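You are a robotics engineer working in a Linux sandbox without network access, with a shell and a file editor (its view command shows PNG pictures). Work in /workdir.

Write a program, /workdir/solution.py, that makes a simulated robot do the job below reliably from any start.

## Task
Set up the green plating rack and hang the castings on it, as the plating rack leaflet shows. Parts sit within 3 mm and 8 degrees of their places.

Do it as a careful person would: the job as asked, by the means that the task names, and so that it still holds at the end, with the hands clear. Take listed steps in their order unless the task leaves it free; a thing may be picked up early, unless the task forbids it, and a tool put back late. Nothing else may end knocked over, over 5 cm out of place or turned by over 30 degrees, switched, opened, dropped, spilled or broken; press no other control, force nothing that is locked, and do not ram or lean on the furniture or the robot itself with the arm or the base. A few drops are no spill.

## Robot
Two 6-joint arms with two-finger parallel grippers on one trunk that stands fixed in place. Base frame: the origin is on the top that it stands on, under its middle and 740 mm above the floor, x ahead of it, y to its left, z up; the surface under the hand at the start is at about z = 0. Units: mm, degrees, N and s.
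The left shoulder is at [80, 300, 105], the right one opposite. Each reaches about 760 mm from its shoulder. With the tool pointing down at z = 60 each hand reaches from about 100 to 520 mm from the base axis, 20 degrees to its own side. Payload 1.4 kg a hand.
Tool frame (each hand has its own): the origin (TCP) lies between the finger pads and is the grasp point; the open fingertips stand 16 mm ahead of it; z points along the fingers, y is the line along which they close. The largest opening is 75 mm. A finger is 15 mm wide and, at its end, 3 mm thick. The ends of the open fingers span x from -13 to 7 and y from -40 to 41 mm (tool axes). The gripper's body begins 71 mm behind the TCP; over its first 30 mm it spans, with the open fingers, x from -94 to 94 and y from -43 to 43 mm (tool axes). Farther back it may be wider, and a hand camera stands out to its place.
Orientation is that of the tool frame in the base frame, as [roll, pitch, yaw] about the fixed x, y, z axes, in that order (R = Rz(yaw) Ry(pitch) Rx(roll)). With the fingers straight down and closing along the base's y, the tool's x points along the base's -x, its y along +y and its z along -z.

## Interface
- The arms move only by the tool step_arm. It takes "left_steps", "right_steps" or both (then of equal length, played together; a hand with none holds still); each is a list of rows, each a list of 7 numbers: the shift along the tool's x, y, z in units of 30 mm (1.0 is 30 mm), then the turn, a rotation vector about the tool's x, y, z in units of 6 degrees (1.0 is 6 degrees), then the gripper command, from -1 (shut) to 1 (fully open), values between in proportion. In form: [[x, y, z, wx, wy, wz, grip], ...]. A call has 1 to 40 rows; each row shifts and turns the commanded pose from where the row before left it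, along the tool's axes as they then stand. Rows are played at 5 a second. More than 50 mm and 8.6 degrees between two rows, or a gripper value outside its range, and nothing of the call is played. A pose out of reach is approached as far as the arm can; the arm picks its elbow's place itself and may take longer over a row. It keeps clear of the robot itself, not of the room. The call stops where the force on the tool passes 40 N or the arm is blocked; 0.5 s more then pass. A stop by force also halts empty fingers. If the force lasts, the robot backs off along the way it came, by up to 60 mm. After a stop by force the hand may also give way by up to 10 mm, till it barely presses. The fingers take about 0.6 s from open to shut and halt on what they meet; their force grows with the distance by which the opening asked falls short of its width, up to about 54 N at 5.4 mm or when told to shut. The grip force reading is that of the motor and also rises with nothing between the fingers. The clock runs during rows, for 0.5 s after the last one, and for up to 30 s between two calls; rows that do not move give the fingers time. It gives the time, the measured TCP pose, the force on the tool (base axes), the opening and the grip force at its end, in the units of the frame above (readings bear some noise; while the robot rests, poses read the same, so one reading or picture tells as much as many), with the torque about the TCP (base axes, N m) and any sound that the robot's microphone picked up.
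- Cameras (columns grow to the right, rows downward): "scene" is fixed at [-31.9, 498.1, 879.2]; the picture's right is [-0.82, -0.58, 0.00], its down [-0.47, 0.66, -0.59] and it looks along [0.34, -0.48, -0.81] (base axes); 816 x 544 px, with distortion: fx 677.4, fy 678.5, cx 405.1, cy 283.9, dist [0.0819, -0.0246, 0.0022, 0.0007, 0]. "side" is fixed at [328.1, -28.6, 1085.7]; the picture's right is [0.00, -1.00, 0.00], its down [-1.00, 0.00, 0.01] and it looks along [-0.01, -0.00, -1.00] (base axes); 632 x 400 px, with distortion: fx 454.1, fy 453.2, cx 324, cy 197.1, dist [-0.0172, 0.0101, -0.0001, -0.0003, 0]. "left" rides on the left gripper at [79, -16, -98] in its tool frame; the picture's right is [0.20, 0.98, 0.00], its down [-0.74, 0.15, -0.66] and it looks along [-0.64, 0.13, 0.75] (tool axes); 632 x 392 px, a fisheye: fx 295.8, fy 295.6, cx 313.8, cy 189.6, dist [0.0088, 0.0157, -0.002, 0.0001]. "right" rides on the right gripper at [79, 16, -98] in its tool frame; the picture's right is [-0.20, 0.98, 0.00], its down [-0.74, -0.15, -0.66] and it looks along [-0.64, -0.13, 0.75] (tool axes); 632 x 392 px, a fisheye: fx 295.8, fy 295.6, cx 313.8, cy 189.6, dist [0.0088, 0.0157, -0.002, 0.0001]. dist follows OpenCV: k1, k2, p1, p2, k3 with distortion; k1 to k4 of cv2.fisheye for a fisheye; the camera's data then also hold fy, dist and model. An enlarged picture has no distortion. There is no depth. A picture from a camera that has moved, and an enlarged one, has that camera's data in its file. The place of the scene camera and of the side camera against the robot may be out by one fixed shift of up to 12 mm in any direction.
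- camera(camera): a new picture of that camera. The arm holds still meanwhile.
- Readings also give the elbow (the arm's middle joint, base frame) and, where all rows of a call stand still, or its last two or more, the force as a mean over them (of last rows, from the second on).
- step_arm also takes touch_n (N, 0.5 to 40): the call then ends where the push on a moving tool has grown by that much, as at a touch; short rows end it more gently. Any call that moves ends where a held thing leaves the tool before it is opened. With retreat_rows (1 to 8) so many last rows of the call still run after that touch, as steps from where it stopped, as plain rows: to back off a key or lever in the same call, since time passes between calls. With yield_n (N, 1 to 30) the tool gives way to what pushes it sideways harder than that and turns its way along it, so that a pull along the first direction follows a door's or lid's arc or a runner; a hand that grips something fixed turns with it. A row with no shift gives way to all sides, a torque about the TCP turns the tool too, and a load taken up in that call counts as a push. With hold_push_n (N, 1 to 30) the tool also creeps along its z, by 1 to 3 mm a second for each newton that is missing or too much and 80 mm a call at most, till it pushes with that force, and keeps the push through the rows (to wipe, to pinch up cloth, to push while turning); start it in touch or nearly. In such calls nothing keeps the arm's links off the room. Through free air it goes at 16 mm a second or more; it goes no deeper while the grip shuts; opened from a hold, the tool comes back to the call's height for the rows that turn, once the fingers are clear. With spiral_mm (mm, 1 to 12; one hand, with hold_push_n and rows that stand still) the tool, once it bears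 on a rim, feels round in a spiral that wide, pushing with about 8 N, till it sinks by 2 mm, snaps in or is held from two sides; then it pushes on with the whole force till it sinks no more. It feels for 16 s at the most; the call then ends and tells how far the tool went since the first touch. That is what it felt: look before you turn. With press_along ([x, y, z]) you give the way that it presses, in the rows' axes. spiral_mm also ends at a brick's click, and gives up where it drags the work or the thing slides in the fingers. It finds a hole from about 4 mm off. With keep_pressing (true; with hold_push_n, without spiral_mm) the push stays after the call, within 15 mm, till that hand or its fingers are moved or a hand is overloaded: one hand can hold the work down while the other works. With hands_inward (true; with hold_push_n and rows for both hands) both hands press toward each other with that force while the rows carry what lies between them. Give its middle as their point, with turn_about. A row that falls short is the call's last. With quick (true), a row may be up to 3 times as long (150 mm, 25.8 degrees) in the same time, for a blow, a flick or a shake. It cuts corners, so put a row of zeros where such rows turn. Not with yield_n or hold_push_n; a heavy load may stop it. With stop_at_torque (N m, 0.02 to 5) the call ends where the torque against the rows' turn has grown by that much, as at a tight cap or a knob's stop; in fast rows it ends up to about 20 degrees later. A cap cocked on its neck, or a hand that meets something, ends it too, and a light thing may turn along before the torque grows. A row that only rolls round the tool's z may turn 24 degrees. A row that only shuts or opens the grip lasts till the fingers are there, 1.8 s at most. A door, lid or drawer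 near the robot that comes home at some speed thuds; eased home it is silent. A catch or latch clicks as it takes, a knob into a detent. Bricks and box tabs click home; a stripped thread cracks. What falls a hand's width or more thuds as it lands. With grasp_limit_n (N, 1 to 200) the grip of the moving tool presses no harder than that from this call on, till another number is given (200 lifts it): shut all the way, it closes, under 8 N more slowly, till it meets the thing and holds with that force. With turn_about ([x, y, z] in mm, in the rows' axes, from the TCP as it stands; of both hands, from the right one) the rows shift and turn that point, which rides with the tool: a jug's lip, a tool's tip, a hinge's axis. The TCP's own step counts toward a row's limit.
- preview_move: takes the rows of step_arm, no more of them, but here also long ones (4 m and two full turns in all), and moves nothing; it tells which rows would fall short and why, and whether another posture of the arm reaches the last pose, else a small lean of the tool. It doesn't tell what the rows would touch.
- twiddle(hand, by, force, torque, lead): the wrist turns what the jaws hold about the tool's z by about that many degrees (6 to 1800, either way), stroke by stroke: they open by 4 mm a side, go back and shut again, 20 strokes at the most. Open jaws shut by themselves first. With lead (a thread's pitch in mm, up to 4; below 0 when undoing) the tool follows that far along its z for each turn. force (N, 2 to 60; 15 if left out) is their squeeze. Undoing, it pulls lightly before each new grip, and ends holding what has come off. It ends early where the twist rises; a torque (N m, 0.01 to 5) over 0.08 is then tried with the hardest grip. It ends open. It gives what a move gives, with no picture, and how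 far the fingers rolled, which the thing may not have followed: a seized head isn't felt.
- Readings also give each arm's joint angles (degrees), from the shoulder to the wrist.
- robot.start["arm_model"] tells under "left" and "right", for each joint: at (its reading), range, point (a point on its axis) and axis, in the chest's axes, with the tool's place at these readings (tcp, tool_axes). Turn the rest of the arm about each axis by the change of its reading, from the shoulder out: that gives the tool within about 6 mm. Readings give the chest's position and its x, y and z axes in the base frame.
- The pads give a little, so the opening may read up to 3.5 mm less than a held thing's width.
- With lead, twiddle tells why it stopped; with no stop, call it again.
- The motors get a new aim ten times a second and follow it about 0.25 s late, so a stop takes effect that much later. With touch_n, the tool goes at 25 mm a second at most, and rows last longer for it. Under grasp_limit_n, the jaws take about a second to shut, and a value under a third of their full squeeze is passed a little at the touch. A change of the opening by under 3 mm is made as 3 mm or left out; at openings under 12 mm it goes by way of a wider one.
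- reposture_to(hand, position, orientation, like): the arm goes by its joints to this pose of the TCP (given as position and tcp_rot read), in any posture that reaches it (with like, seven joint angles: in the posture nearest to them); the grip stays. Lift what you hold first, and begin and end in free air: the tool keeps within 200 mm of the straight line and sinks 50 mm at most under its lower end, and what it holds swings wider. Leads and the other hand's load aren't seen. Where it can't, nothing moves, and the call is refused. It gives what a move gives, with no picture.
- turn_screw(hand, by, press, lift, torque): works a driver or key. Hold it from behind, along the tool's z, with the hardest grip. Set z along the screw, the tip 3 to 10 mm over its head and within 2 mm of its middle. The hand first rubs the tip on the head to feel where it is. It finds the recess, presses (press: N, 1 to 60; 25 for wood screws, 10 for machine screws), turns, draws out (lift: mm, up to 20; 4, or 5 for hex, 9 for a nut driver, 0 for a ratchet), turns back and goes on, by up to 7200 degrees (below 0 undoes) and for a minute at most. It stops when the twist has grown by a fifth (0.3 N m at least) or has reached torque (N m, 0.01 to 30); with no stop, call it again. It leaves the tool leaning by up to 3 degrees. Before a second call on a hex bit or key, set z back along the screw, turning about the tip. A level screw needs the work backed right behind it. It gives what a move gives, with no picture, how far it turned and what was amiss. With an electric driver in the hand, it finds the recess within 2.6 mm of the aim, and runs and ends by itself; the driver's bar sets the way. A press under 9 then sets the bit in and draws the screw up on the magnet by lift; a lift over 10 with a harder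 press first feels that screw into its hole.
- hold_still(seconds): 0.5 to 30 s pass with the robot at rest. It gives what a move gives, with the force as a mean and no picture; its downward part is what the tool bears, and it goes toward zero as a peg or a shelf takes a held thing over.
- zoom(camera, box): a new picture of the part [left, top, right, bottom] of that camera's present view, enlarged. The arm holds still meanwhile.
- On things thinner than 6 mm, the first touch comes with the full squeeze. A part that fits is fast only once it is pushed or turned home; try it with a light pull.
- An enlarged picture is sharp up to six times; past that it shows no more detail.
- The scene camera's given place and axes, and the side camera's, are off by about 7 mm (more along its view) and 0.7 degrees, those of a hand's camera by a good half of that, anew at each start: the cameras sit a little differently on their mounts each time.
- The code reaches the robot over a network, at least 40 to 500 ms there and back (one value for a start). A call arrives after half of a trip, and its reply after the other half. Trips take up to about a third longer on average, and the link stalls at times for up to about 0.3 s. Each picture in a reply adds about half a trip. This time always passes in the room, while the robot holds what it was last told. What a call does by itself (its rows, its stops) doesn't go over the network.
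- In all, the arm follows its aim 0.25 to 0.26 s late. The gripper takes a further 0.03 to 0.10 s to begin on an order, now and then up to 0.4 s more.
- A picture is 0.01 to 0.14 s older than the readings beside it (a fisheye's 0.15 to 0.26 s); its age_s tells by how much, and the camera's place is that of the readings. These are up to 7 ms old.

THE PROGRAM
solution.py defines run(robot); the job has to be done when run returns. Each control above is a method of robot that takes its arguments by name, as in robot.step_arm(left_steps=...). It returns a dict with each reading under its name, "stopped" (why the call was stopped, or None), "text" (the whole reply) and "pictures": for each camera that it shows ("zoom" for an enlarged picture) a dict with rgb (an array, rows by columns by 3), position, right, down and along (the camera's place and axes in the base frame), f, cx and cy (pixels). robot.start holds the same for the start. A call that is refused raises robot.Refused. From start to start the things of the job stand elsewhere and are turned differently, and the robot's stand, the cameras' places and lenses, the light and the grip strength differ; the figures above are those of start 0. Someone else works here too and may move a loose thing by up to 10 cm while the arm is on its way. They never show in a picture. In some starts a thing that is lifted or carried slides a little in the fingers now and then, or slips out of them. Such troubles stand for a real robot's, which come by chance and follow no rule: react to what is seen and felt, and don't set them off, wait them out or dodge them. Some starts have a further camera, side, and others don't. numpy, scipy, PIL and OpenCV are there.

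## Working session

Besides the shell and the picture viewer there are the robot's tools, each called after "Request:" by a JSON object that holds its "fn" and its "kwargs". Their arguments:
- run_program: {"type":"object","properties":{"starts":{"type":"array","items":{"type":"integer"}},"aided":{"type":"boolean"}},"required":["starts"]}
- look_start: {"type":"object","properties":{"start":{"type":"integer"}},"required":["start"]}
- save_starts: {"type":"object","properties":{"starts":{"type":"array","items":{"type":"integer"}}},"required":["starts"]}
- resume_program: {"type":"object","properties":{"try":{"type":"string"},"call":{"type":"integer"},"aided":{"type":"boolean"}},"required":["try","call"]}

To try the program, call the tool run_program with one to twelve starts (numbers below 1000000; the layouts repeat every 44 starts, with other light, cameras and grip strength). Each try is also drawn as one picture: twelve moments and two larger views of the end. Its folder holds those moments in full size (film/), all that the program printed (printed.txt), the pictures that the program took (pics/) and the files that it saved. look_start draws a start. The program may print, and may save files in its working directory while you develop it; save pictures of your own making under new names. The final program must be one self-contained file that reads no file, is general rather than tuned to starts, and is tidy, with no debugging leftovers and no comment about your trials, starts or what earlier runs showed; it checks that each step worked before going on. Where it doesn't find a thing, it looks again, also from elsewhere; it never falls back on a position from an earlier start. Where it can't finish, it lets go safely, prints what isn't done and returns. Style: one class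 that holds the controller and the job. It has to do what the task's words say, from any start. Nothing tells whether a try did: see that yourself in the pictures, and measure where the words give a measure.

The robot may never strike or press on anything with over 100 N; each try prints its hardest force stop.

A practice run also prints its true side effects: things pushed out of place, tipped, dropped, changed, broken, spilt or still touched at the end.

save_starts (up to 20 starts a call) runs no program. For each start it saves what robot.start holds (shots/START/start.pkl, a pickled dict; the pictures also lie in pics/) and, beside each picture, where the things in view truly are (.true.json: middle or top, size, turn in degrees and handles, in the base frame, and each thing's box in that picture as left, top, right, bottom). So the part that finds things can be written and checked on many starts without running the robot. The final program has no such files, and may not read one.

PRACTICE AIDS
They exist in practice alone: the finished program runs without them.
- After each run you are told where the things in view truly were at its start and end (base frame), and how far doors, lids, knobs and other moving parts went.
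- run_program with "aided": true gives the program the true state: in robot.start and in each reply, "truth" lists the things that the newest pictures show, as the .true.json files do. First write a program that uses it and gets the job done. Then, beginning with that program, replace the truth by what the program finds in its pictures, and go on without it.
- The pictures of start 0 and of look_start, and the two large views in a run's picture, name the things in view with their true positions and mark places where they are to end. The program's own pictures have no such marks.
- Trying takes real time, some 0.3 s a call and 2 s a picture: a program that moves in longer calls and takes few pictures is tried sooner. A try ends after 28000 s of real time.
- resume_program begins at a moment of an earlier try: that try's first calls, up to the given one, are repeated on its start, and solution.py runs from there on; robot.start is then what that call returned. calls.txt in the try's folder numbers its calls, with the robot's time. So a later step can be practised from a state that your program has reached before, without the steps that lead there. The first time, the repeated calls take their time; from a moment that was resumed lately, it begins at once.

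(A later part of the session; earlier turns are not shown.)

```bash
cd /workdir && cat > a42.py <<'E'
from v import *
import re,collections
S=collections.defaultdict(list)
for f in glob.glob('runs/0[34]*/log.txt')+glob.glob('runs/02[89]*/log.txt'):
    for m in re.finditer(r'sight_part (\w+).* sc ([\d.]+)',open(f).read()): S[m[1]].append(float(m[2]))
for k,v in S.items(): print(k,len(v),np.percentile(v,[2,10,25,50,90]))
d='runs/044_start34/pics/';sh=SHAPES['hook'];ims=[]
for n in (614,660,662,1427,1429,1483,1485):
    J=json.load(open(d+f'{n}_zoom.json'));c=np.array([228,-115,7] if n==614 else [292,-100,10]);v=mkview(dict(J,rgb=cv2.imread(d+f'{n}_zoom.png')[...,::-1].copy()),None,min(1,3*norm(c-J['position'])/J['f']))
    m=tint(v,'copper')>.22;px=np.array(ndimage.center_of_mass(m))[::-1];r=unit(v.pose[:3,:3]@np.r_[px-v.centre,v.f]);G=[]
    v.hidden=grown((tint(v,'green')>.12).astype(np.uint8),2)
    for k in(.8,1,1.2):
      for rest in resting('hook'):
        for yaw in range(0,360,12): P=frame(rz=yaw)@rest;P[:3,3]=v.pose[:3,3]+k*r*norm(c-J['position'])-P[:3,:3]@[8,0,15];G.append(P)
    f=best_fit(v,sh,G,[5,5,5,8,8,8],v.hidden)
    for _ in range(2): f=fit(v,sh,f.pose,spread([5]*3+[8]*3),v.hidden)
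    up=f.pose[2,:3];print(n,'%.2f'%f.score,f.pose[:3,3].round(),'tilt',np.degrees(np.arcsin(up[[0,2]])).round(),end=' flat prior: ')
    flat=frame(*f.pose[:3,3])@frame(0,0,0,*np.degrees(np.cross(f.pose[:3,1]*np.sign(up[1]),UP)))@frame(*-f.pose[:3,3])@f.pose
    for tr in([1,1,8],[8,8,8]): h=best_fit(v,sh,[flat],[4,4,2,*tr],v.hidden);print('%.2f'%h.score,twist(inv(f.pose)@h.pose).round(),end=' ')
    print();ims.append(over(v,[(sh,f.pose)],170,txt=str(n)))
show(ims,7)
E
python3 a42.py
```

```text
cbar 431 [0.36 0.69 0.79 0.85 0.93]
ring 420 [0.   0.77 0.84 0.91 0.97]
medium 324 [0.62 0.79 0.85 0.92 0.98]
large 406 [0.49 0.57 0.66 0.74 0.86]
hook 235 [0.54 0.88 0.91 0.93 0.99]
614 0.94 [ 220. -126.   14.] tilt [ 1. -6.] flat prior: 0.77 [-0. -2.  1. -5.  1. -1.] 0.94 [ 0.  0.  0. -0. -0. -0.] 
660 0.95 [ 308. -106.   15.] tilt [22. -7.] flat prior: 0.54 [  0.  -3.   0.  -7.  -2. -22.] 0.93 [-0.  0. -0. -0.  0. -1.] 
662 0.83 [ 306. -106.   15.] tilt [ 27. -13.] flat prior: 0.36 [  0.  -3.  -0. -13.  -3. -25.] 0.83 [ 0. -0.  0. -0.  0. -1.] 
1427 0.99 [ 298. -103.    8.] tilt [ 36. -13.] flat prior: 0.35 [  2.   3.  -1. -12.   2. -34.] 0.34 [  2.  -1.  -3.  -7.   4. -22.] 
1429 1.00 [ 299. -104.    5.] tilt [ 35. -13.] flat prior: 0.30 [  0.   1.  -1. -13.  -3. -33.] 1.00 [-0.  0.  0. -0.  0. -0.] 
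1483 0.99 [ 303. -103.   18.] tilt [ 39. -11.] flat prior: 0.34 [  0.   1.   3. -11.  -0. -36.] 0.50 [  1.   2.   2.  -3.   0. -22.] 
1485 0.35 [ 301. -100.   17.] tilt [  1. -10.] flat prior: 0.27 [  1.  -1.   4. -10.  -3.  -1.] 0.35 [-0.  0.  0. -0. -0. -0.] 
```

View /workdir/m.png

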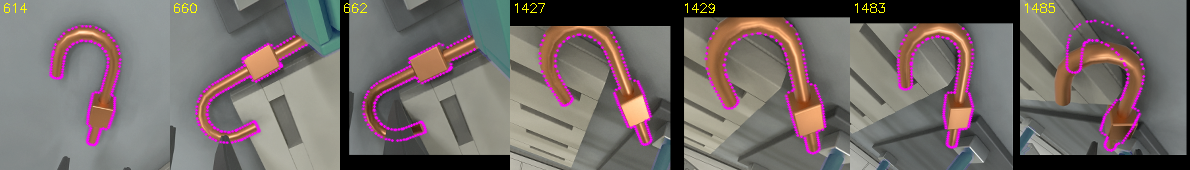

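```bash
cd /workdir && cat > e1.py <<'E'
from ed import *
rep('''def grasp(at, tilt,''','''def propped(pose):
    """The poses that a part may have instead of this one if it lies on the edge of something."""
    return [frame(*pose[:3, 3] + 3 * UP, 28 * np.cos(way), 28 * np.sin(way)) @ frame(*-pose[:3, 3]) @ pose
            for way in np.arange(8) * np.pi / 4]


def grasp(at, tilt,''')
rep('''        return best_fit(view, shape, list(map(on_patch, poses)), [4, 4, 1, 1.5, 1.5, 9], hidden)
''','''        found = best_fit(view, shape, list(map(on_patch, poses)), [4, 4, 1, 1.5, 1.5, 9], hidden)
        if found.score > .8 or not any(tried.kind == kind for tried in self.tries):
            return found
        poses = propped(poses[-1]) if kind in RADIUS else propped(found.pose)
        tilted = best_fit(view, shape, list(map(on_patch, poses)), [4, 4, 2, 8, 8, 9], hidden)
        return tilted if tilted.score > max(.72, found.score + .12) else found
''')
rep('''        if thing.kind in ('ring', 'medium hoop') and first:  # one that has rolled away may lean on something
''','''        if first and not is_bar:
            searches.append(([thing.pose, *propped(thing.pose)], [6, 6, 4, 9, 9, 9]))
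        if first and thing.kind in ('ring', 'medium hoop'):  # one that has rolled away may lean on something
''')
rep('''        found = likeliest((best_fit(view, shape, *search, hidden) for search in searches), shape.colour)
''','''        margin = .3 if shape.colour in ('copper', 'gold') else .12
        found = likeliest((best_fit(view, shape, *search, hidden) for search in searches), shape.colour, margin)
''')
E
python3 e1.py; cat > t4.py <<'E'
NOSIDE=False;MAXBAD=40;ATTEMPTS=9
def main(j):
    for a in j.arms: j.raise_arm(a)
    j.get_ready();sp=j.seat_part;g=np.random.default_rng(int(j.rack.pose[0,3]*10));done=[]
    def f(arm,seat):
        if seat.kind=='bar' or any(s is seat for s in done): return sp(arm,seat)
        done.append(seat);T=j.tool_pose(arm);p0=(T@arm.hold)[:3,3];sw=lambda p:np.degrees(np.arctan2(p[1]-300*arm.side,p[0]-60))
        for _ in range(300):
            t=g.choice(j.loose('tray')*2+j.loose('block')+[j.rack]);h=(PLATE if t is j.rack else SHAPES[t.kind].half)[:2];u=g.uniform(-1,1,2);k=g.integers(2);u[k]=np.sign(u[k])
            p=apply(t.pose,[*u*(h+3+8*(t.kind=='block')),45]);q=j.solve(arm,frame(*p,rz=sw(p)-sw(p0))@frame(*-p0)@T)
            if leeway(q)>5 and j.gaps_at(arm,q,MAST,False).min()>8: break
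        else: return sp(arm,seat)
        j.make_way(arm,j.tool_pose(arm,q));j.travel(arm,q);j.set_grip(arm,arm.width+10);raise Setback(f'DROP {seat.kind} at {t.kind} {p.round()}')
    j.seat_part=f
    try:
        for ids in([0,1,2],[3,4],[7,8],[11,12],[15,16]): j.complete([j.seats[i] for i in ids])
    finally: del j.seat_part
E
python3 wrap.py; ./mk.sh t4.py; python3 chk.py
```

```text
2513 solution.py
undefined set() unused set()
{'setback'} unused {'_'}
```

Request:
{"fn": "run_program", "kwargs": {"starts": [78,79], "aided": true}}

```text
start 78: the program ran to its end; ended at 1743 s after 1076 calls; force stops 0; side effects: none; picture: runs/046_start78/film.png
truly, at the start (base frame, mm): plating rack frame middle [395.0, 35.0, 108.0], turned -94.0 degrees; pronged bar middle [382.0, 207.0, 9.0], turned 2.0 degrees; pronged bar middle [358.0, 260.0, 9.0], turned -1.0 degrees; pronged bar middle [294.0, 314.0, 9.0], turned 177.0 degrees; cast ring middle [169.0, 56.0, 12.0], turned 56.0 degrees; cast ring middle [406.0, -305.0, 12.0], turned 13.0 degrees; cast ring middle [170.0, -327.0, 12.0], turned 58.0 degrees; cast ring middle [209.0, -169.0, 12.0], turned -174.0 degrees; cast medium hoop middle [304.0, -192.0, 20.0], turned -93.0 degrees; cast medium hoop middle [344.0, -195.0, 20.0], turned -93.0 degrees; cast medium hoop middle [384.0, -197.0, 20.0], turned -93.0 degrees; cast medium hoop middle [424.0, -199.0, 20.0], turned -93.0 degrees; cast large hoop middle [307.0, -136.0, 23.0], turned -93.0 degrees; cast large hoop middle [347.0, -139.0, 23.0], turned -93.0 degrees; cast large hoop middle [387.0, -141.0, 23.0], turned -93.0 degrees; cast large hoop middle [427.0, -144.0, 23.0], turned -93.0 degrees
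truly, at the end (base frame, mm): plating rack frame middle [395.0, 35.0, 108.0], turned -94.0 degrees; pronged bar middle [369.0, 37.0, 121.0], turned -94.0 degrees; pronged bar middle [324.0, 41.0, 71.0], turned -94.0 degrees; pronged bar middle [414.0, 34.0, 171.0], turned -94.0 degrees; cast ring middle [413.0, 60.0, 155.0], turned 86.0 degrees; cast ring middle [406.0, -305.0, 12.0], turned 13.0 degrees; cast ring middle [170.0, -327.0, 12.0], turned 58.0 degrees; cast ring middle [418.0, 112.0, 155.0], turned -95.0 degrees; cast medium hoop middle [270.0, -157.0, 4.0], turned -160.0 degrees; cast medium hoop middle [372.0, 115.0, 102.0], turned -93.0 degrees; cast medium hoop middle [369.0, 63.0, 102.0], turned -94.0 degrees; cast medium hoop middle [424.0, -200.0, 20.0], turned -94.0 degrees; cast large hoop middle [192.0, 7.0, 18.0], turned -63.0 degrees; cast large hoop middle [326.0, 118.0, 49.0], turned -93.0 degrees; cast large hoop middle [318.0, -37.0, 49.0], turned -93.0 degrees; cast large hoop middle [428.0, -144.0, 23.0], turned -94.0 degrees
b0.8/0 b0.1/1 b0.5/1 r0.9/1 r0.1/0 r- r- m0.3/0 m0.9/1 m- m- l1.2/1 l1.7/1 l- l- h1.4/2 h-

start 79: the program ran to its end; ended at 1966 s after 897 calls; force stops 0; side effects: none; picture: runs/046_start79/film.png
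truly, at the start (base frame, mm): plating rack frame middle [344.0, 77.0, 108.0], turned -91.0 degrees; pronged bar middle [272.0, 243.0, 9.0], turned 0.0 degrees; pronged bar middle [286.0, 335.0, 9.0], turned 0.0 degrees; pronged bar middle [243.0, 380.0, 9.0], turned 0.0 degrees; cast ring middle [254.0, -302.0, 12.0], turned 42.0 degrees; cast ring middle [83.0, -78.0, 12.0], turned -173.0 degrees; cast ring middle [122.0, -175.0, 12.0], turned -152.0 degrees; cast ring middle [199.0, -268.0, 12.0], turned -1.0 degrees; cast medium hoop middle [240.0, -147.0, 20.0], turned -90.0 degrees; cast medium hoop middle [280.0, -147.0, 20.0], turned -90.0 degrees; cast medium hoop middle [320.0, -147.0, 20.0], turned -90.0 degrees; cast medium hoop middle [360.0, -147.0, 20.0], turned -90.0 degrees; cast large hoop middle [240.0, -91.0, 23.0], turned -90.0 degrees; cast large hoop middle [280.0, -91.0, 23.0], turned -90.0 degrees; cast large hoop middle [320.0, -91.0, 23.0], turned -90.0 degrees; cast large hoop middle [360.0, -91.0, 23.0], turned -90.0 degrees
truly, at the end (base frame, mm): plating rack frame middle [374.0, 79.0, 108.0], turned -91.0 degrees; pronged bar middle [302.0, 81.0, 71.0], turned -91.0 degrees; pronged bar middle [347.0, 80.0, 121.0], turned -91.0 degrees; pronged bar middle [393.0, 78.0, 171.0], turned -91.0 degrees; cast ring middle [391.0, 104.0, 155.0], turned -91.0 degrees; cast ring middle [83.0, -78.0, 12.0], turned -173.0 degrees; cast ring middle [122.0, -175.0, 12.0], turned -152.0 degrees; cast ring middle [391.0, 157.0, 155.0], turned 89.0 degrees; cast medium hoop middle [346.0, 106.0, 102.0], turned -91.0 degrees; cast medium hoop middle [347.0, 158.0, 102.0], turned -91.0 degrees; cast medium hoop middle [198.0, 444.0, 15.0],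 turned -97.0 degrees; cast medium hoop middle [400.0, -168.0, 4.0], turned -91.0 degrees; cast large hoop middle [300.0, 3.0, 49.0], turned 87.0 degrees; cast large hoop middle [300.0, 159.0, 48.0], turned -89.0 degrees; cast large hoop middle [216.0, 417.0, 18.0], turned -95.0 degrees; cast large hoop middle [361.0, -91.0, 23.0], turned -90.0 degrees
b1.1/1 b0.4/1 b1.0/2 r0.4/1 r0.8/1 r- r- m0.5/0 m0.3/1 m- m- l1.7/2 l1.3/2 l- l- h1.4/2 h1.3/3
```

```bash
cd /workdir; cat > dr.sh <<'E'
#!/bin/bash
./lg.sh $1 | grep -E "PRINT|\] -> (left|right)|MOVED|Error" | sed -E 's/grasp.*via False//; s/grasp.*via .*\)/via/; s/PRINT //; s/-> (.)[a-z]*/\1/; s/ hoop//; s/\.\]/]/; s/the //g' | tr '\n' ';' | cut -c1-${2:-2600}; echo
E
chmod +x dr.sh; ./dr.sh 46.78; ./dr.sh 46.79; python3 - <<'E'
import cv2,numpy as np
cv2.imwrite('/workdir/m.png',np.hstack([cv2.imread(f'/workdir/runs/046_start{s}/film.png')[600:,:640] for s in(78,79)]))
E
```

```text
[60] l [358 275 9]  4.2;[89] l [383 222 9]  5.3;[115] l [294 306 9] via 13.7;[131] l [171 159 9]  10.5;[165] l [171 58 12]  3.7;[177] DROP ring at tray [288 -185 45] ;[198] l [215 -167 11]  4.8;[224] r [276 -169 3]  7.3;[238] DROP ring at block [213 113 45] ;[256] l [212 119 3]  6.5;[287] r [311 -190 19]  7.4;[301] DROP medium at block [214 -29 45] ;[319] r [352 -192 20]  7.7;[343] r [281 -102 15]  5.8;[356] DROP medium at tray [292 -132 44] ;[376] r [392 -194 19]  5.8;[403] r [314 -133 22]  6.5;[413] DROP large at block [198 17 45] ;[438] r [355 -136 22]  7.4;[461] r [395 -138 23] via 9.6;[477] r [351 -320 18]  6.0;[487] DROP large at tray [359 -267 45] ;[533] r [362 -415 18]  7.8;[566] l [229 -116 7]  9.3;[582] DROP hook at block [259 37 45] ;[662] r [260 64 6] via 25.8;[670] something is in way to hook ;[753] r [260 64 7] via 34.8;[773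] l [170 120 6]  7.0;[905] no hook can be taken ;[992] no hook can be taken ;[1074] no hook can be taken ;

[19] !! RACK MOVED [374.0, 79.0, 108.0] -91.0 0;[55] l [284 252 9] via 7.0;[73] l [440 280 9]  5.0;[99] l [301 344 9] via 8.6;[114] l [441 361 9]  6.5;[139] l [258 390 9] via 14.5;[155] l [439 320 9]  11.7;[188] l [199 -268 12]  6.8;[200] DROP ring at tray [270 -67 45] ;[230] l [265 -44 4]  8.2;[255] r [253 -304 12]  6.4;[266] DROP ring at tray [353 -227 45] ;[284] r [371 -246 3]  8.1;[316] l [323 -150 20]  8.0;[328] DROP medium at block [175 161 45] ;[356] l [283 -150 20]  8.2;[384] r [363 -151 20]  5.7;[395] DROP medium at tray [385 -173 45] ;[419] l [243 -149 20]  6.2;[448] l [245 -93 23]  5.5;[460] DROP large at tray [221 -107 45] ;[489] l [284 -94 23]  5.8;[514] l [324 -95 23]  6.3;[526] DROP large at block [206 160 45] ;[568] l [196 -89 18]  4.4;[572] r [195 -89 16]  8.9;[579] something is in way to large ;[615] l [200 -97 3]  11.3;[646] l [230 19 6] via 9.3;[662] l [170 -80 6]  6.8;[677] DROP hook at block [180 161 45] ;[711] l [159 169 6]  9.2;[764] l [129 -12 6] via 8.4;[780] l [170 -39 6]  6.8;[792] DROP hook at block [154 139 45] ;[828] l [141 170 6] via 13.5;[844] l [215 240 6]  9.1;
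```

View /workdir/m.png

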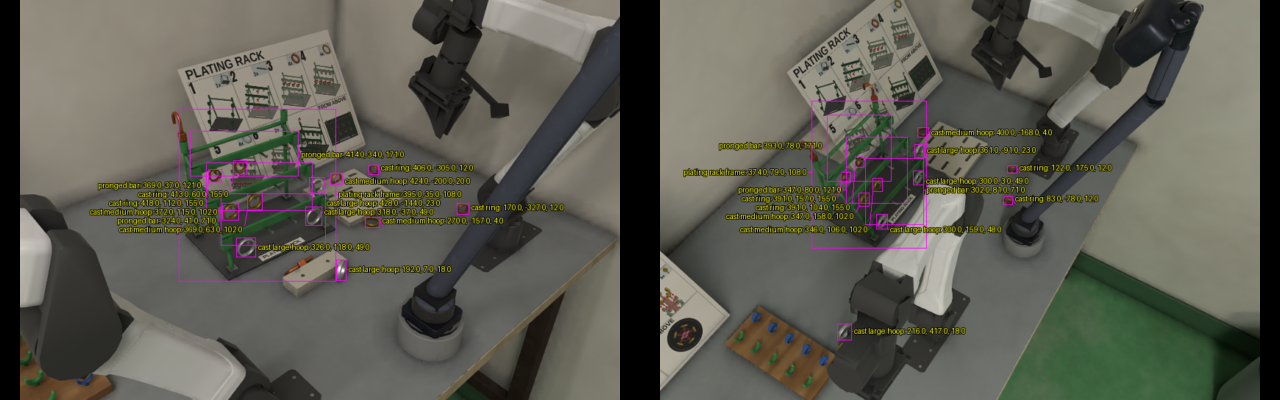

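```bash
cd /workdir && cat > a43.py <<'E'
from fake import *
for r in sys.argv[1:]:
    D=load(r);j=object.__new__(Fake);vars(j).update(D['st']);j.robot=Rb();j.daring=2
    sys.stdout.write(r+' '+'; '.join(f"{t.kind} {t.pose[:3,3].round()} "+(str(sum(bool(j.best_reach(a,t.kind,t.pose,g,False,t)) for a in j.arms for g in SHIFTING_GRASPS[t.kind])) if t.kind in PARTS else '') for t in j.things[1:] if not t.seat)+'\n')
E
python3 a43.py 46.78 46.79; ./w.sh 46.78 582 672 | grep -E "identify hook|part hook|settle|CORRECT" | awk '$6>.45 || /part|CORR|settle/' | cut -c1-80 | head -40
```

```text
46.78 tray [ 373. -190.   -1.] ; medium hoop [ 432. -196.   19.] 16; large hoop [ 435. -140.   22.] 18; large hoop [195.  10.  19.] 34; ring [ 178. -324.   12.] 18; ring [ 415. -302.   11.] 17; medium hoop [ 276. -154.    3.] 8; block [228.  43.  -0.] 
46.79 tray [ 304. -147.   -0.] ; block [183.  90.  -0.] ; large hoop [365. -95.  23.] 24; medium hoop [ 402. -173.    3.] 1; ring [ 124. -174.   12.] 34; ring [ 87. -76.  12.] 30; medium hoop [214. 444.  15.] 15; large hoop [232. 415.  18.] 18
[601] fit#720 identify hook v294side .79 n165 [259.7 63.6 6.4 10.]
[614] fit#732 identify hook .15 n118 [260.7 20.3 6.3 -18.2]
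[614] fit#733 identify hook .00 n0 [516 38 9.3 -16.4]
[615] fit#736 identify hook .16 n119 [258.2 21.6 5.8 95.4]
[615] fit#737 identify hook .00 n0 [514.7 38 8.8 96.1]
[624] fit#740 identify hook .23 n100 [259.4 21.8 6.4 -6.]
[624] fit#741 identify hook .00 n0 [512.9 46.6 9.4 -5.5]
[627] fit#744 identify hook .28 n69 [262.3 88.4 5.9 174.1]
[627] fit#745 identify hook .00 n0 [527.5 173 8.9 174.9]
[628] fit#748 identify hook .25 n79 [257.2 20.6 6.9 -7.1]
[628] fit#749 identify hook .00 n0 [503.9 33.4 9.9 -6.5]
[637] fit#762 identify hook .15 n119 [265 12.2 6 116.9]
[637] fit#763 identify hook .00 n0 [527.7 26.3 9 120.]
[638] fit#766 identify hook .14 n121 [264.5 12.6 6.2 115.5]
[638] fit#767 identify hook .00 n0 [526.3 26.4 9.2 118.5]
[647] fit#770 identify hook .23 n102 [260.7 26.5 6.6 -2.4]
[647] fit#771 identify hook .00 n0 [512.7 55.5 9.6 -2.6]
[648] fit#774 identify hook .11 n103 [425.8 422.2 6.7 93.4]
[648] fit#775 identify hook .00 n0 [843.7 837.7 9.7 93.9]
[649] fit#778 identify hook .05 n110 [438.4 417.6 6.4 106.2]
[649] fit#779 identify hook .00 n0 [870.6 836.1 9.4 108.2]
[667] fit#792 part hook .76 n141 [259.8 65.4 6.9 10.3]
[667] CORRECT right [264 38 17.] [-.3 -1.8 -.4] [0 -.2 -.]
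[669] fit#793 part hook .75 n115 [259.7 65.2 7 10.1]
```

```bash
cd /workdir && cat > e1.py <<'E'
from ed import *
rep("            middle = pose[:3, :3] @ shape.edges[:, :3].mean(0) + [0, 0, pose[2, 3]]","            middle = apply(pose, shape.edges[:, :3].mean(0))")
rep('''        poses = propped(poses[-1]) if kind in RADIUS else propped(found.pose)
''','''        poses = propped(poses[-1] if kind in RADIUS else found.pose)
        if kind == 'hook':  # it can also lie on its back
            poses += [frame(z=top + 7, rz=yaw) @ frame(ry=-99) @ frame(rz=roll)
                      for yaw in range(0, 360, 15) for roll in (0, -30, 30, -58, 58)]
''')
span('''    """Where to let go of a part so that''','''    if kind != 'bar' or way''','''    """Where to let go of a part so that it comes to lie at `pose`.  A bar or hook held by its faces topples over."""
    if kind == 'hook' and abs(way.pose[1, 1]) > .9:
        return frame(z=2.5) @ pose @ frame(rz=50 * np.sign(pose[2, 1]))
''')
rep('''    return [grasp(spot @ frame(rz=lean) @ frame(rx=90 * face) @ frame(rz=90 * end), tilt, 1 + tilt / 15, 14, width,
                  1 + abs(tilt) / 30 + 3 * (width < 6) + abs(lean) / 12)
            for spot, width, lean in spots for tilt in (0, -30, 35) for face in (1, -1) for end in (1, -1)]
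''','''    ways = [(spot @ frame(rz=lean) @ frame(rx=90 * face) @ frame(rz=90), width, lean)
            for spot, width, lean in spots for face in (1, -1)]
    ways += [(frame(26, 0, 21, rz=lean) @ frame(ry=90), 5.6, lean) for lean in (0, -20, 20)]
    return [grasp(at @ frame(rz=turn), tilt, 1 + tilt / 15, 14, width,
                  1 + abs(tilt) / 30 + 3 * (width < 6) + abs(lean) / 12)
            for at, width, lean in ways for tilt in (0, -30, 35) for turn in (0, 180)]
''')
E
python3 e1.py; cat > a44.py <<'E'
from fake import *
D=load('46.78');j=object.__new__(Fake);vars(j).update(D['st']);j.robot=Rb();ims=[];j.rng=np.random.default_rng(0);j.n=j.bad=0;j.tag='x';P=[]
for n in(732,736,740,748,762,770):
    f,v,h,sh=fitview(D,n);bs=[b for b in j.warm_blobs(v) if norm(b.middle[:2]-[258,25])<30]
    if not bs: continue
    t=time.time();r=j.identify(v,'hook',bs[0]);sys.stdout.write(f'{n} {v.name} {r.score:.2f} {r.count/outline_length(v,sh,r.pose):.2f} {r.pose[:3,3]} {r.pose[2,:3]} {time.time()-t:.1f}s\n');ims.append(over(v,[(sh,r.pose)],200));P.append(r)
show(ims,6);j.note('hook',max(P,key=lambda r:r.score).pose);j.seats[-1].attempts=0;j.in_doubt=False;j.complete(j.seats[-1:]);sys.stdout.write(str(OUT))
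E
python3 a44.py
```

```text
732 left 0.56 1.01 [263.41  59.53   5.98] [ 0.01  1.   -0.09] 1.6s
736 left 0.58 1.01 [263.28  59.47   6.03] [ 0.01  1.   -0.09] 1.5s
748 right 0.62 1.01 [258.46  61.93   6.07] [ 0.01  1.   -0.08] 0.7s
762 left 0.53 1.01 [263.05  57.05   6.  ] [-0.    1.   -0.08] 1.4s
['T h', 'via h']
```

View /workdir/m.png

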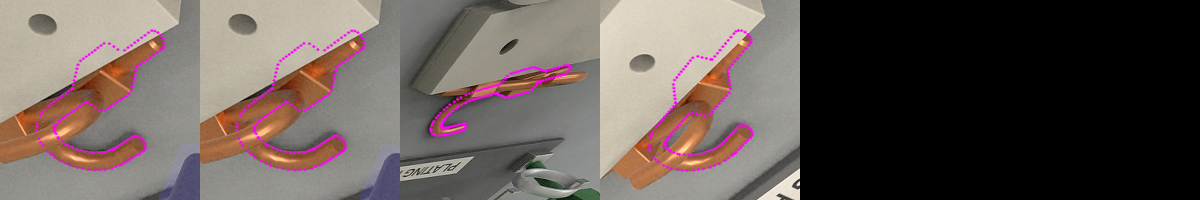

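```bash
cd /workdir && cat > e1.py <<'E'
from ed import *
rep('''        pixel = project(view, blob.middle)

''','''        pixel = project(view, blob.middle)
        for block in self.loose('block') if shape.colour != 'silver' else ():
            hidden |= grown(paint(view, SHAPES['block'].hulls, block.pose), 2) & (top < 20)

''')
E
python3 e1.py; sed -i 's/for n in(732,736,740,748,762,770):/seen=set()\nfor n in [n for n,f in enumerate(D["fits"]) if f["who"]=="identify" and f["kind"]=="hook" and 800<D["obs"][f["v"]]["call"]<905 and not (f["v"] in seen or seen.add(f["v"]))]:/; s/ims.append(over(v,\[(sh,r.pose)\],200))/ims.append(over(v,[(sh,r.pose)],150))/; s/show(ims,6)/show(ims,8)/' a44.py; python3 a44.py
```

```text
990 scene 0.95 0.60 [265.    44.13   7.63] [ 0.73  0.65 -0.22] 1.0s
1010 scene 0.98 0.61 [265.94  43.25   6.63] [ 0.73  0.65 -0.22] 0.9s
1019 left 0.31 0.45 [263.39  38.35   6.47] [ 0.    0.99 -0.13] 1.1s
1023 left 0.31 0.45 [263.4   38.29   6.44] [ 0.    0.99 -0.13] 1.1s
1035 left 0.54 0.57 [263.85  41.8    6.55] [-0.    0.99 -0.12] 0.4s
1039 left 0.35 0.59 [264.05  45.01   6.26] [ 0.    0.99 -0.12] 0.8s
1053 left 0.48 0.55 [266.71  35.42   6.33] [-0.    0.99 -0.1 ] 1.0s
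1057 left 0.48 0.55 [266.73  35.38   6.31] [-0.   1.  -0.1] 1.1s
1069 left 0.51 0.59 [264.09  40.74   6.57] [ 0.    0.99 -0.13] 0.6s
['T h', 'via h']
```

View /workdir/m.png

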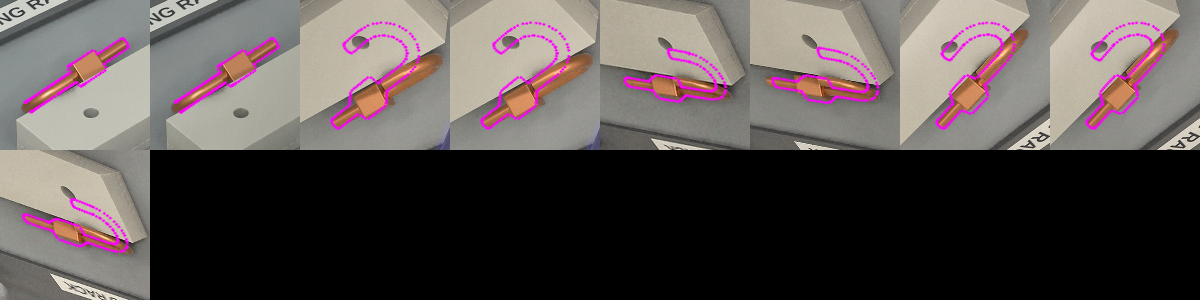

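```bash
cd /workdir && cat > e1.py <<'E'
from ed import *
rep('''        for block in self.loose('block') if shape.colour != 'silver' else ():
            hidden |= grown(paint(view, SHAPES['block'].hulls, block.pose), 2) & (top < 20)
''','''        for block in self.loose('block'):
            (point, camera), half = apply(inv(block.pose), [blob.middle, view.pose[:3, 3]]), SHAPES['block'].half
            if (point - np.clip(point, -half, half))[:2] @ (camera - point)[:2] < 0:  # it lies behind the block
                hidden |= grown(paint(view, SHAPES['block'].hulls, block.pose), 2)
''')
E
python3 e1.py; python3 a44.py; cat > t4.py <<'E'
NOSIDE=False;MAXBAD=40;ATTEMPTS=9
def main(j):
    for a in j.arms: j.raise_arm(a)
    j.get_ready();sp,pl=j.seat_part,j.plan;g=np.random.default_rng(int(j.rack.pose[0,3]*10));done=[];home=[]
    def f(arm,seat):
        if seat.kind=='bar' or any(s is seat for s in done): return sp(arm,seat)
        T=j.tool_pose(arm);p0=(T@arm.hold)[:3,3];sw=lambda p:np.degrees(np.arctan2(p[1]-300*arm.side,p[0]-60))
        for _ in range(300):
            t=g.choice(j.loose('tray')*2+j.loose('block')+[j.rack]*4);h=(PLATE if t is j.rack else SHAPES[t.kind].half)[:2];u=g.uniform(-1,1,2);k=g.integers(2);u[k]=np.sign(u[k])
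            p=apply(t.pose,[*u*(h+8*(t.kind=='block')),40]);q=j.solve(arm,frame(*p,rz=sw(p)-sw(p0))@frame(*-p0)@T)
            if leeway(q)>5 and j.gaps_at(arm,q,MAST,False).min()>6: break
        else: return sp(arm,seat)
        done.append(seat);home[:]=[t.pose[:3,3] for t in j.loose(seat.kind) if t is not arm.held]
        j.make_way(arm,j.tool_pose(arm,q));j.travel(arm,q);j.set_grip(arm,arm.width+10);raise Setback(f'DROP {seat.kind} at {t.kind} {p.round()}')
    def p(seat):
        if any(s is seat for s in done): j.loose=lambda k:[t for t in j.things if t.kind==k and not t.seat and all(norm(t.pose[:3,3]-h)>10 for h in home)]
        try: return pl(seat)
        finally: vars(j).pop('loose',0)
    j.seat_part,j.plan=f,p
    try:
        for ids in([0,1,2],[3,4],[7,8],[11,12],[15,16]): j.complete([j.seats[i] for i in ids])
    finally: del j.seat_part,j.plan
E
python3 wrap.py; ./mk.sh t4.py; python3 chk.py
```

```text
990 scene 0.95 0.60 [265.    44.13   7.63] [ 0.73  0.65 -0.22] 1.0s
1010 scene 0.98 0.61 [265.94  43.25   6.63] [ 0.73  0.65 -0.22] 0.9s
1019 left 0.31 0.45 [263.39  38.35   6.47] [ 0.    0.99 -0.13] 1.2s
1023 left 0.31 0.45 [263.4   38.29   6.44] [ 0.    0.99 -0.13] 1.1s
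1035 left 0.54 0.57 [263.85  41.8    6.55] [-0.    0.99 -0.12] 0.4s
1039 left 0.35 0.59 [264.05  45.01   6.26] [ 0.    0.99 -0.12] 0.8s
1053 left 0.48 0.55 [266.71  35.42   6.33] [-0.    0.99 -0.1 ] 1.1s
1057 left 0.48 0.55 [266.73  35.38   6.31] [-0.   1.  -0.1] 1.1s
1069 left 0.51 0.59 [264.09  40.74   6.57] [ 0.    0.99 -0.13] 0.6s
['T h', 'via h']2530 solution.py
undefined set() unused set()
{'setback'} unused {'_'}
```

Request:
{"fn": "run_program", "kwargs": {"starts": [80,81], "aided": true}}

```text
start 80: the program ran to its end; ended at 2002 s after 932 calls; force stops 0; side effects: none; picture: runs/047_start80/film.png
truly, at the start (base frame, mm): plating rack frame middle [400.0, 97.0, 108.0], turned -92.0 degrees; pronged bar middle [350.0, 264.0, 9.0], turned 0.0 degrees; pronged bar middle [364.0, 323.0, 9.0], turned 2.0 degrees; pronged bar middle [341.0, 396.0, 9.0], turned 3.0 degrees; cast ring middle [413.0, -247.0, 12.0], turned -52.0 degrees; cast ring middle [220.0, -29.0, 12.0], turned -92.0 degrees; cast ring middle [209.0, -148.0, 12.0], turned -3.0 degrees; cast ring middle [484.0, -137.0, 12.0], turned -107.0 degrees; cast medium hoop middle [312.0, -128.0, 20.0], turned -90.0 degrees; cast medium hoop middle [352.0, -128.0, 20.0], turned -90.0 degrees; cast medium hoop middle [392.0, -128.0, 20.0], turned -90.0 degrees; cast medium hoop middle [432.0, -128.0, 20.0], turned -90.0 degrees; cast large hoop middle [312.0, -72.0, 23.0], turned -90.0 degrees; cast large hoop middle [352.0, -72.0, 23.0], turned -90.0 degrees; cast large hoop middle [392.0, -72.0, 23.0], turned -90.0 degrees; cast large hoop middle [432.0, -72.0, 23.0], turned -90.0 degrees
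truly, at the end (base frame, mm): plating rack frame middle [400.0, 97.0, 108.0], turned -92.0 degrees; pronged bar middle [329.0, 101.0, 71.0], turned -92.0 degrees; pronged bar middle [419.0, 96.0, 171.0], turned -92.0 degrees; pronged bar middle [374.0, 99.0, 121.0], turned -92.0 degrees; cast ring middle [413.0, -247.0, 12.0], turned -52.0 degrees; cast ring middle [417.0, 122.0, 155.0], turned 88.0 degrees; cast ring middle [419.0, 174.0, 155.0], turned 88.0 degrees; cast ring middle [484.0, -137.0, 12.0], turned -107.0 degrees; cast medium hoop middle [475.0, -98.0, 4.0], turned -97.0 degrees; cast medium hoop middle [372.0, 125.0, 102.0], turned -92.0 degrees; cast medium hoop middle [392.0, -126.0, 20.0], turned -91.0 degrees; cast medium hoop middle [432.0, -127.0, 20.0], turned -92.0 degrees; cast large hoop middle [329.0, 178.0, 49.0], turned -88.0 degrees; cast large hoop middle [324.0, 22.0, 49.0], turned -2.0 degrees; cast large hoop middle [393.0, -70.0, 23.0], turned -91.0 degrees; cast large hoop middle [434.0, -70.0, 23.0], turned -91.0 degrees
b0.8/0 b0.7/0 b1.2/2 r0.5/0 r0.6/0 r- r- m- m1.1/0 m- m- l0.7/1 l0.6/2 l- l- h1.4/4 h1.5/4

start 81: the program ran to its end; ended at 1853 s after 894 calls; force stops 0; side effects: none; picture: runs/047_start81/film.png
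truly, at the start (base frame, mm): plating rack frame middle [377.0, 48.0, 108.0], turned -93.0 degrees; pronged bar middle [341.0, 219.0, 9.0], turned 3.0 degrees; pronged bar middle [392.0, 274.0, 9.0], turned 3.0 degrees; pronged bar middle [261.0, 342.0, 9.0], turned 177.0 degrees; cast ring middle [473.0, -211.0, 12.0], turned -34.0 degrees; cast ring middle [477.0, -172.0, 12.0], turned -93.0 degrees; cast ring middle [242.0, -192.0, 12.0], turned -31.0 degrees; cast ring middle [206.0, -66.0, 12.0], turned -48.0 degrees; cast medium hoop middle [293.0, -198.0, 20.0], turned -92.0 degrees; cast medium hoop middle [333.0, -199.0, 20.0], turned -92.0 degrees; cast medium hoop middle [373.0, -201.0, 20.0], turned -92.0 degrees; cast medium hoop middle [413.0, -202.0, 20.0], turned -92.0 degrees; cast large hoop middle [294.0, -142.0, 23.0], turned -92.0 degrees; cast large hoop middle [334.0, -143.0, 23.0], turned -92.0 degrees; cast large hoop middle [374.0, -145.0, 23.0], turned -92.0 degrees; cast large hoop middle [414.0, -146.0, 23.0], turned -92.0 degrees
truly, at the end (base frame, mm): plating rack frame middle [377.0, 48.0, 108.0], turned -93.0 degrees; pronged bar middle [305.0, 53.0, 71.0], turned -93.0 degrees; pronged bar middle [350.0, 50.0, 121.0], turned -93.0 degrees; pronged bar middle [396.0, 48.0, 171.0], turned -93.0 degrees; cast ring middle [395.0, 74.0, 155.0], turned -94.0 degrees; cast ring middle [477.0, -172.0, 12.0], turned -93.0 degrees; cast ring middle [398.0, 126.0, 155.0], turned 87.0 degrees; cast ring middle [256.0, -178.0, 4.0], turned -107.0 degrees; cast medium hoop middle [351.0, 128.0, 101.0], turned 87.0 degrees; cast medium hoop middle [350.0, 76.0, 102.0], turned -96.0 degrees; cast medium hoop middle [373.0, -201.0, 20.0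], turned -91.0 degrees; cast medium hoop middle [413.0, -202.0, 20.0], turned -91.0 degrees; cast large hoop middle [308.0, 131.0, 48.0], turned 86.0 degrees; cast large hoop middle [299.0, -25.0, 48.0], turned -93.0 degrees; cast large hoop middle [374.0, -145.0, 23.0], turned -91.0 degrees; cast large hoop middle [414.0, -146.0, 23.0], turned -91.0 degrees
b1.1/1 b0.6/0 b0.7/1 r0.5/0 r0.2/1 r- r- m1.3/2 m0.8/2 m- m- l1.4/1 l0.8/1 l- l- h1.5/2 h1.5/2
```

```bash
cd /workdir; ./dr.sh 47.80; ./dr.sh 47.81; python3 a43.py 47.80; ./lg.sh 47.80 | grep "REVIEW large" | tail -2;  python3 - <<'E'
from v import *
D=load('47.80');j=job(D);F=[n for n,f in enumerate(D['fits']) if f['who']=='review' and f['kind']=='large hoop'][-2:]
a=cv2.imread('runs/047_start80/film.png')[600:,:640]
cv2.imwrite('m.png',np.hstack([a,np.vstack([fitim(D,n,200) for n in F]),mapim(j,4)[200:600,650:1050]]))
E
```

```text
[54] l [361 271 9]  4.3;[80] l [354 403 9]  6.4;[110] l [375 330 9] via 11.6;[127] r [170 39 9]  9.4;[159] l [212 -149 12]  4.6;[171] DROP ring at block [224 21 40] ;[188] r [224 21 12] via 26.3;[211] l [171 0 12]  3.2;[216] r [169 -1 9]  11.8;[221] r [170 1 5] via 10.3;[225] l [168 0 8]  16.5;[230] l [169 -2 8] via 11.9;[234] l [169 0 8]  28.8;[258] l [225 -30 12]  5.4;[268] DROP ring at block [260 90 40] ;[285] l [260 94 11] via 26.9;[303] l [171 80 12]  3.1;[333] l [315 -131 20]  7.6;[345] DROP medium at tray [456 -113 40] ;[362] r [480 -105 3] via 38.2;[368] something is in way to medium ;[382] r [480 -105 3] via 41.9;[388] something is in way to medium ;[402] r [480 -105 3] via 42.8;[408] something is in way to medium ;[422] r [480 -105 3] via 51.9;[428] something is in way to medium ;[442] r [480 -105 3] via 54.8;[448] something is in way to medium ;[461] r [480 -105 3] via 63.7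;[467] something is in way to medium ;[480] r [480 -105 3] via 73.8;[486] something is in way to medium ;[499] r [480 -105 3] via 82.3;[505] something is in way to medium ;[518] l [356 -132 20]  6.0;[530] DROP medium at tray [295 -190 40] ;[547] r [275 -186 3]  7.6;[581] l [317 -75 23]  6.1;[592] DROP large at tray [313 -51 40] ;[609] r [290 -28 3] via 10.6;[625] l [260 -80 4]  6.5;[652] l [358 -73 23] via 7.9;[669] l [212 -80 18]  4.5;[679] DROP large at tray [442 -204 40] ;[711] r [465 -219 4]  17.1;[744] l [183 217 6]  8.7;[756] DROP hook at block [206 21 40] ;[772] r [205 21 8] via 17.0;[780] fingers missed hook ;[797] r [207 23 7] via 17.2;[814] l [216 -40 6]  10.7;[861] l [266 181 6] via 12.2;[878] l [260 240 6]  6.9;

[56] l [343 241 9]  4.2;[83] l [393 298 9]  5.3;[110] l [260 339 9] via 12.3;[126] l [168 161 9]  9.7;[157] r [218 -60 12]  9.6;[169] DROP ring at tray [290 -162 40] ;[194] r [272 -169 3] via 32.0;[200] something is in way to ring ;[218] l [272 -169 3] via 35.0;[226] something is in way to ring ;[250] r [253 -196 3]  8.2;[279] r [490 -196 12]  8.7;[288] no clear way for right arm ;[311] r [486 -317 12]  6.5;[344] r [309 -189 20]  7.6;[354] DROP medium at tray [290 -131 40] ;[381] r [270 -136 3]  15.5;[411] r [350 -189 20]  5.3;[421] DROP medium at block [255 -20 40] ;[440] l [238 -36 3]  7.5;[448] something is in way to medium ;[465] r [238 -36 3]  13.9;[499] r [310 -133 22]  6.7;[511] DROP large at tray [301 -262 40] ;[531] r [338 -284 3]  12.3;[557] r [349 -134 22]  6.4;[567] DROP large at tray [290 -221 40] ;[616] r [270 -228 4]  8.4;[622] something is in way to large ;[643] r [266 -214 4]  11.1;[701] l [222 -183 7]  14.4;[715] DROP hook at block [206 115 40] ;[732] l [220 124 7] via 12.6;[749] l [259 160 6]  8.9;[798] r [112 -87 6]  13.4;[810] DROP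 hook at tray [296 -262 40] ;[826] r [327 -274 6] via 14.2;[843] r [259 -241 6]  9.0;

47.80 tray [ 377. -126.    0.] ; medium hoop [ 396. -131.   20.] 25; medium hoop [ 436. -133.   20.] 18; large hoop [398. -75.  23.] 25; large hoop [438. -76.  23.] 19; block [231.  90.  -0.] ; medium hoop [ 480. -105.    3.] 0; ring [ 488. -144.   12.] 17; ring [ 415. -253.   12.] 26
[744] REVIEW large hoop [-.2 .7 .2] 1 yaw -1 s1.36 TRUE [-.4 .5 .4 3 113.]
[744] REVIEW large hoop [-.5 .5 -.1] 1 yaw -1 s1.43 TRUE [.1 .4 .4 -90 90.]
```

View /workdir/m.png

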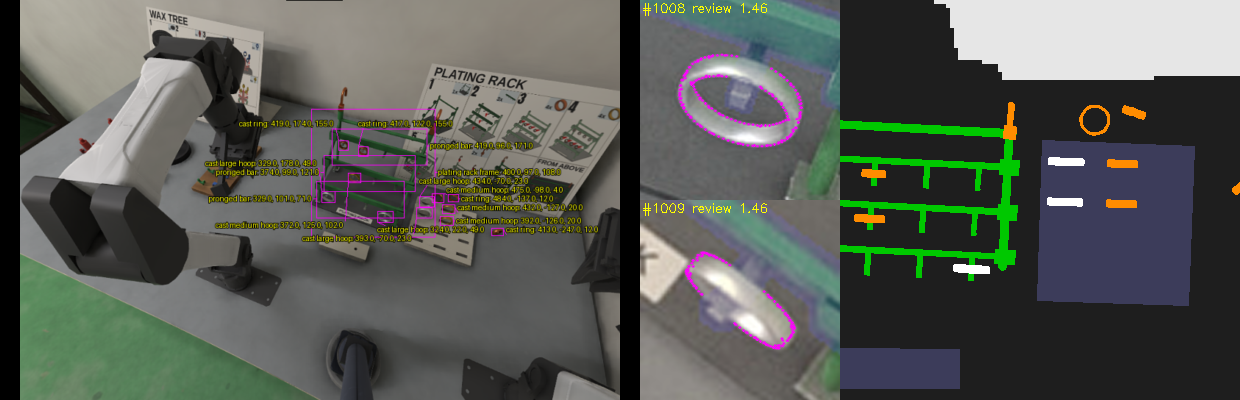

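```bash
cd /workdir && ./w.sh 47.80 200 240 | grep -E "part|TOUCH|CORR|grip" | cut -c1-90; for a in "47.80 362 368" "47.81 194 200" "47.81 440 448" "47.81 616 622"; do echo; ./w.sh $a | grep -E "part|CORR|grasp" | cut -c1-90; done; cat > a45.py <<'E'
from v import *
D=load(sys.argv[1]);j=job(D)
for n in map(int,sys.argv[2:]):
    f=D['fits'][n];o=D['obs'][f['v']];a=j.arms[o['name']=='right'];a.trim=np.eye(4)
    m=min((m for m in D['mv'] if m[0]=='drive' and m[1]==a.name and m[7]==7),key=lambda m:norm((j.tool_pose(a,m[2])@a.mount-f['cam'])[:3,3]))
    T0,T1,T2=(j.tool_pose(a,q) for q in(m[2],m[4][-1],m[6]));tip=lambda T:apply(T,[1,0,16])
    print(n,'tip from',tip(T0),'want',tip(T1),'got',tip(T2),'tcp miss',(T2-T1)[:3,3],'dq',m[6]-m[4][-1],'z axis',T1[:3,2],'part',f['pose'][:3,3])
E
```

```text
[202] grip 0 7.4 
[208] TOUCH -3.2 [-1.4 .3 3 -.1 -.3 -.1] F [2.5, 2.8, 6.0]
[210] grip 21.0 21.4 
[215] fit#169 part ring .17 n139 [170 -2.9 11.2 120.]
[215] fit#170 part ring .16 n141 [172.2 -6 9.2 117.]
[215] fit#171 part ring .71 n104 [168.5 -.7 8 127.4]
[215] fit#172 part ring .73 n114 [170.6 -3.5 6.5 127.7]
[215] CORRECT left [167 7 20.] [3 -2.6 10.4] [.4 -.6 .6]
[220] fit#173 part ring .35 n164 [170.5 -.4 6.5 127.5]
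[220] fit#174 part ring .31 n162 [166.2 9 -5.6 130.4]
[220] fit#175 part ring .88 n114 [170.2 0 4.1 117.2]
[220] CORRECT right [173 -7 20.] [-1.8 4.8 11.5] [.1 .7 .5]
[224] fit#176 part ring .10 n111 [167.7 4.5 4.2 117.2]
[224] fit#177 part ring .20 n114 [170 -.8 4.7 117.9]
[224] fit#178 part ring .70 n130 [169.9 -.8 5.1 139.9]
[224] fit#179 part ring .87 n134 [169.1 -.9 7.3 1.6]
[224] CORRECT right [174 4 26.] [-10.1 8.7 3.5] [-1 1 .4]
[229] fit#180 part ring .71 n147 [169.7 -2.5 6.7 1.5]
[229] fit#181 part ring .75 n146 [170.1 -2.4 5.6 5.7]
[229] fit#182 part ring .86 n132 [168.7 -2.9 8.3 14.8]
[229] CORRECT left [170 0 19.] [1 7 .] [0 1 -.]
[233] fit#183 part ring .13 n108 [174 2.3 6.9 14.8]
[233] fit#184 part ring .24 n101 [168.9 -8.6 -5.6 6.3]
[233] fit#185 part ring .98 n120 [169.7 -.1 7.3 -104.6]
[233] CORRECT left [179 5 26.] [-9.4 -5.6 18.9] [-.2 -.1 .3]
[237] fit#186 part ring .93 n156 [169.6 -1 7.7 -104.3]
[237] CORRECT left [173 0 21.] [-.1 .8 -.1] [0 .1 -.]
[239] fit#187 part ring .89 n152 [170.3 -.9 7.7 -104.9]

[362] -> right [480 -105 3.] grasp [-14 0 2 0 100 .] via (array([350., -280., 4.]), 0) 38.
[365] fit#324 part medium hoop .94 n147 [477.8 -106.2 1.2 -99.1]
[365] CORRECT right [480 -107 17.] [2.1 1.3 1.6] [.4 .5 .2]
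[367] fit#325 part medium hoop .91 n144 [477.6 -106.2 .9 -94.]

[194] -> right [272 -169 3.] grasp [-14 0 1 0 90 .] via (array([260., -80., 4.]), 30) 32.0
[197] fit#173 part ring .81 n120 [271.3 -168.2 3.8 -29.1]
[197] CORRECT right [273 -168 17.] [.8 -.5 -.4] [.3 -.1 -.1]
[199] fit#174 part ring .83 n104 [272.1 -168.3 3.4 -30.2]

[440] -> left [238 -36 3.] grasp [-14 0 3 0 110 .] via False 7.5
[445] fit#445 part medium hoop .78 n157 [237.4 -39.9 8.6 -66.1]
[445] CORRECT left [235 -39 17.] [.3 3.5 -5.3] [-.1 .4 -.4]
[447] fit#446 part medium hoop .80 n154 [236 -40.7 8.8 -67.5]

[616] -> right [270 -228 4.] grasp [-13 0 4 0 118 .] via False 8.4
[619] fit#686 part large hoop .90 n203 [265.6 -215.1 3.7 -86.2]
[619] CORRECT right [267 -225 17.] [4.6 -13.3 .5] [.3 -.8 .]
[621] fit#687 part large hoop .78 n218 [265.4 -216.2 4 -87.]
```

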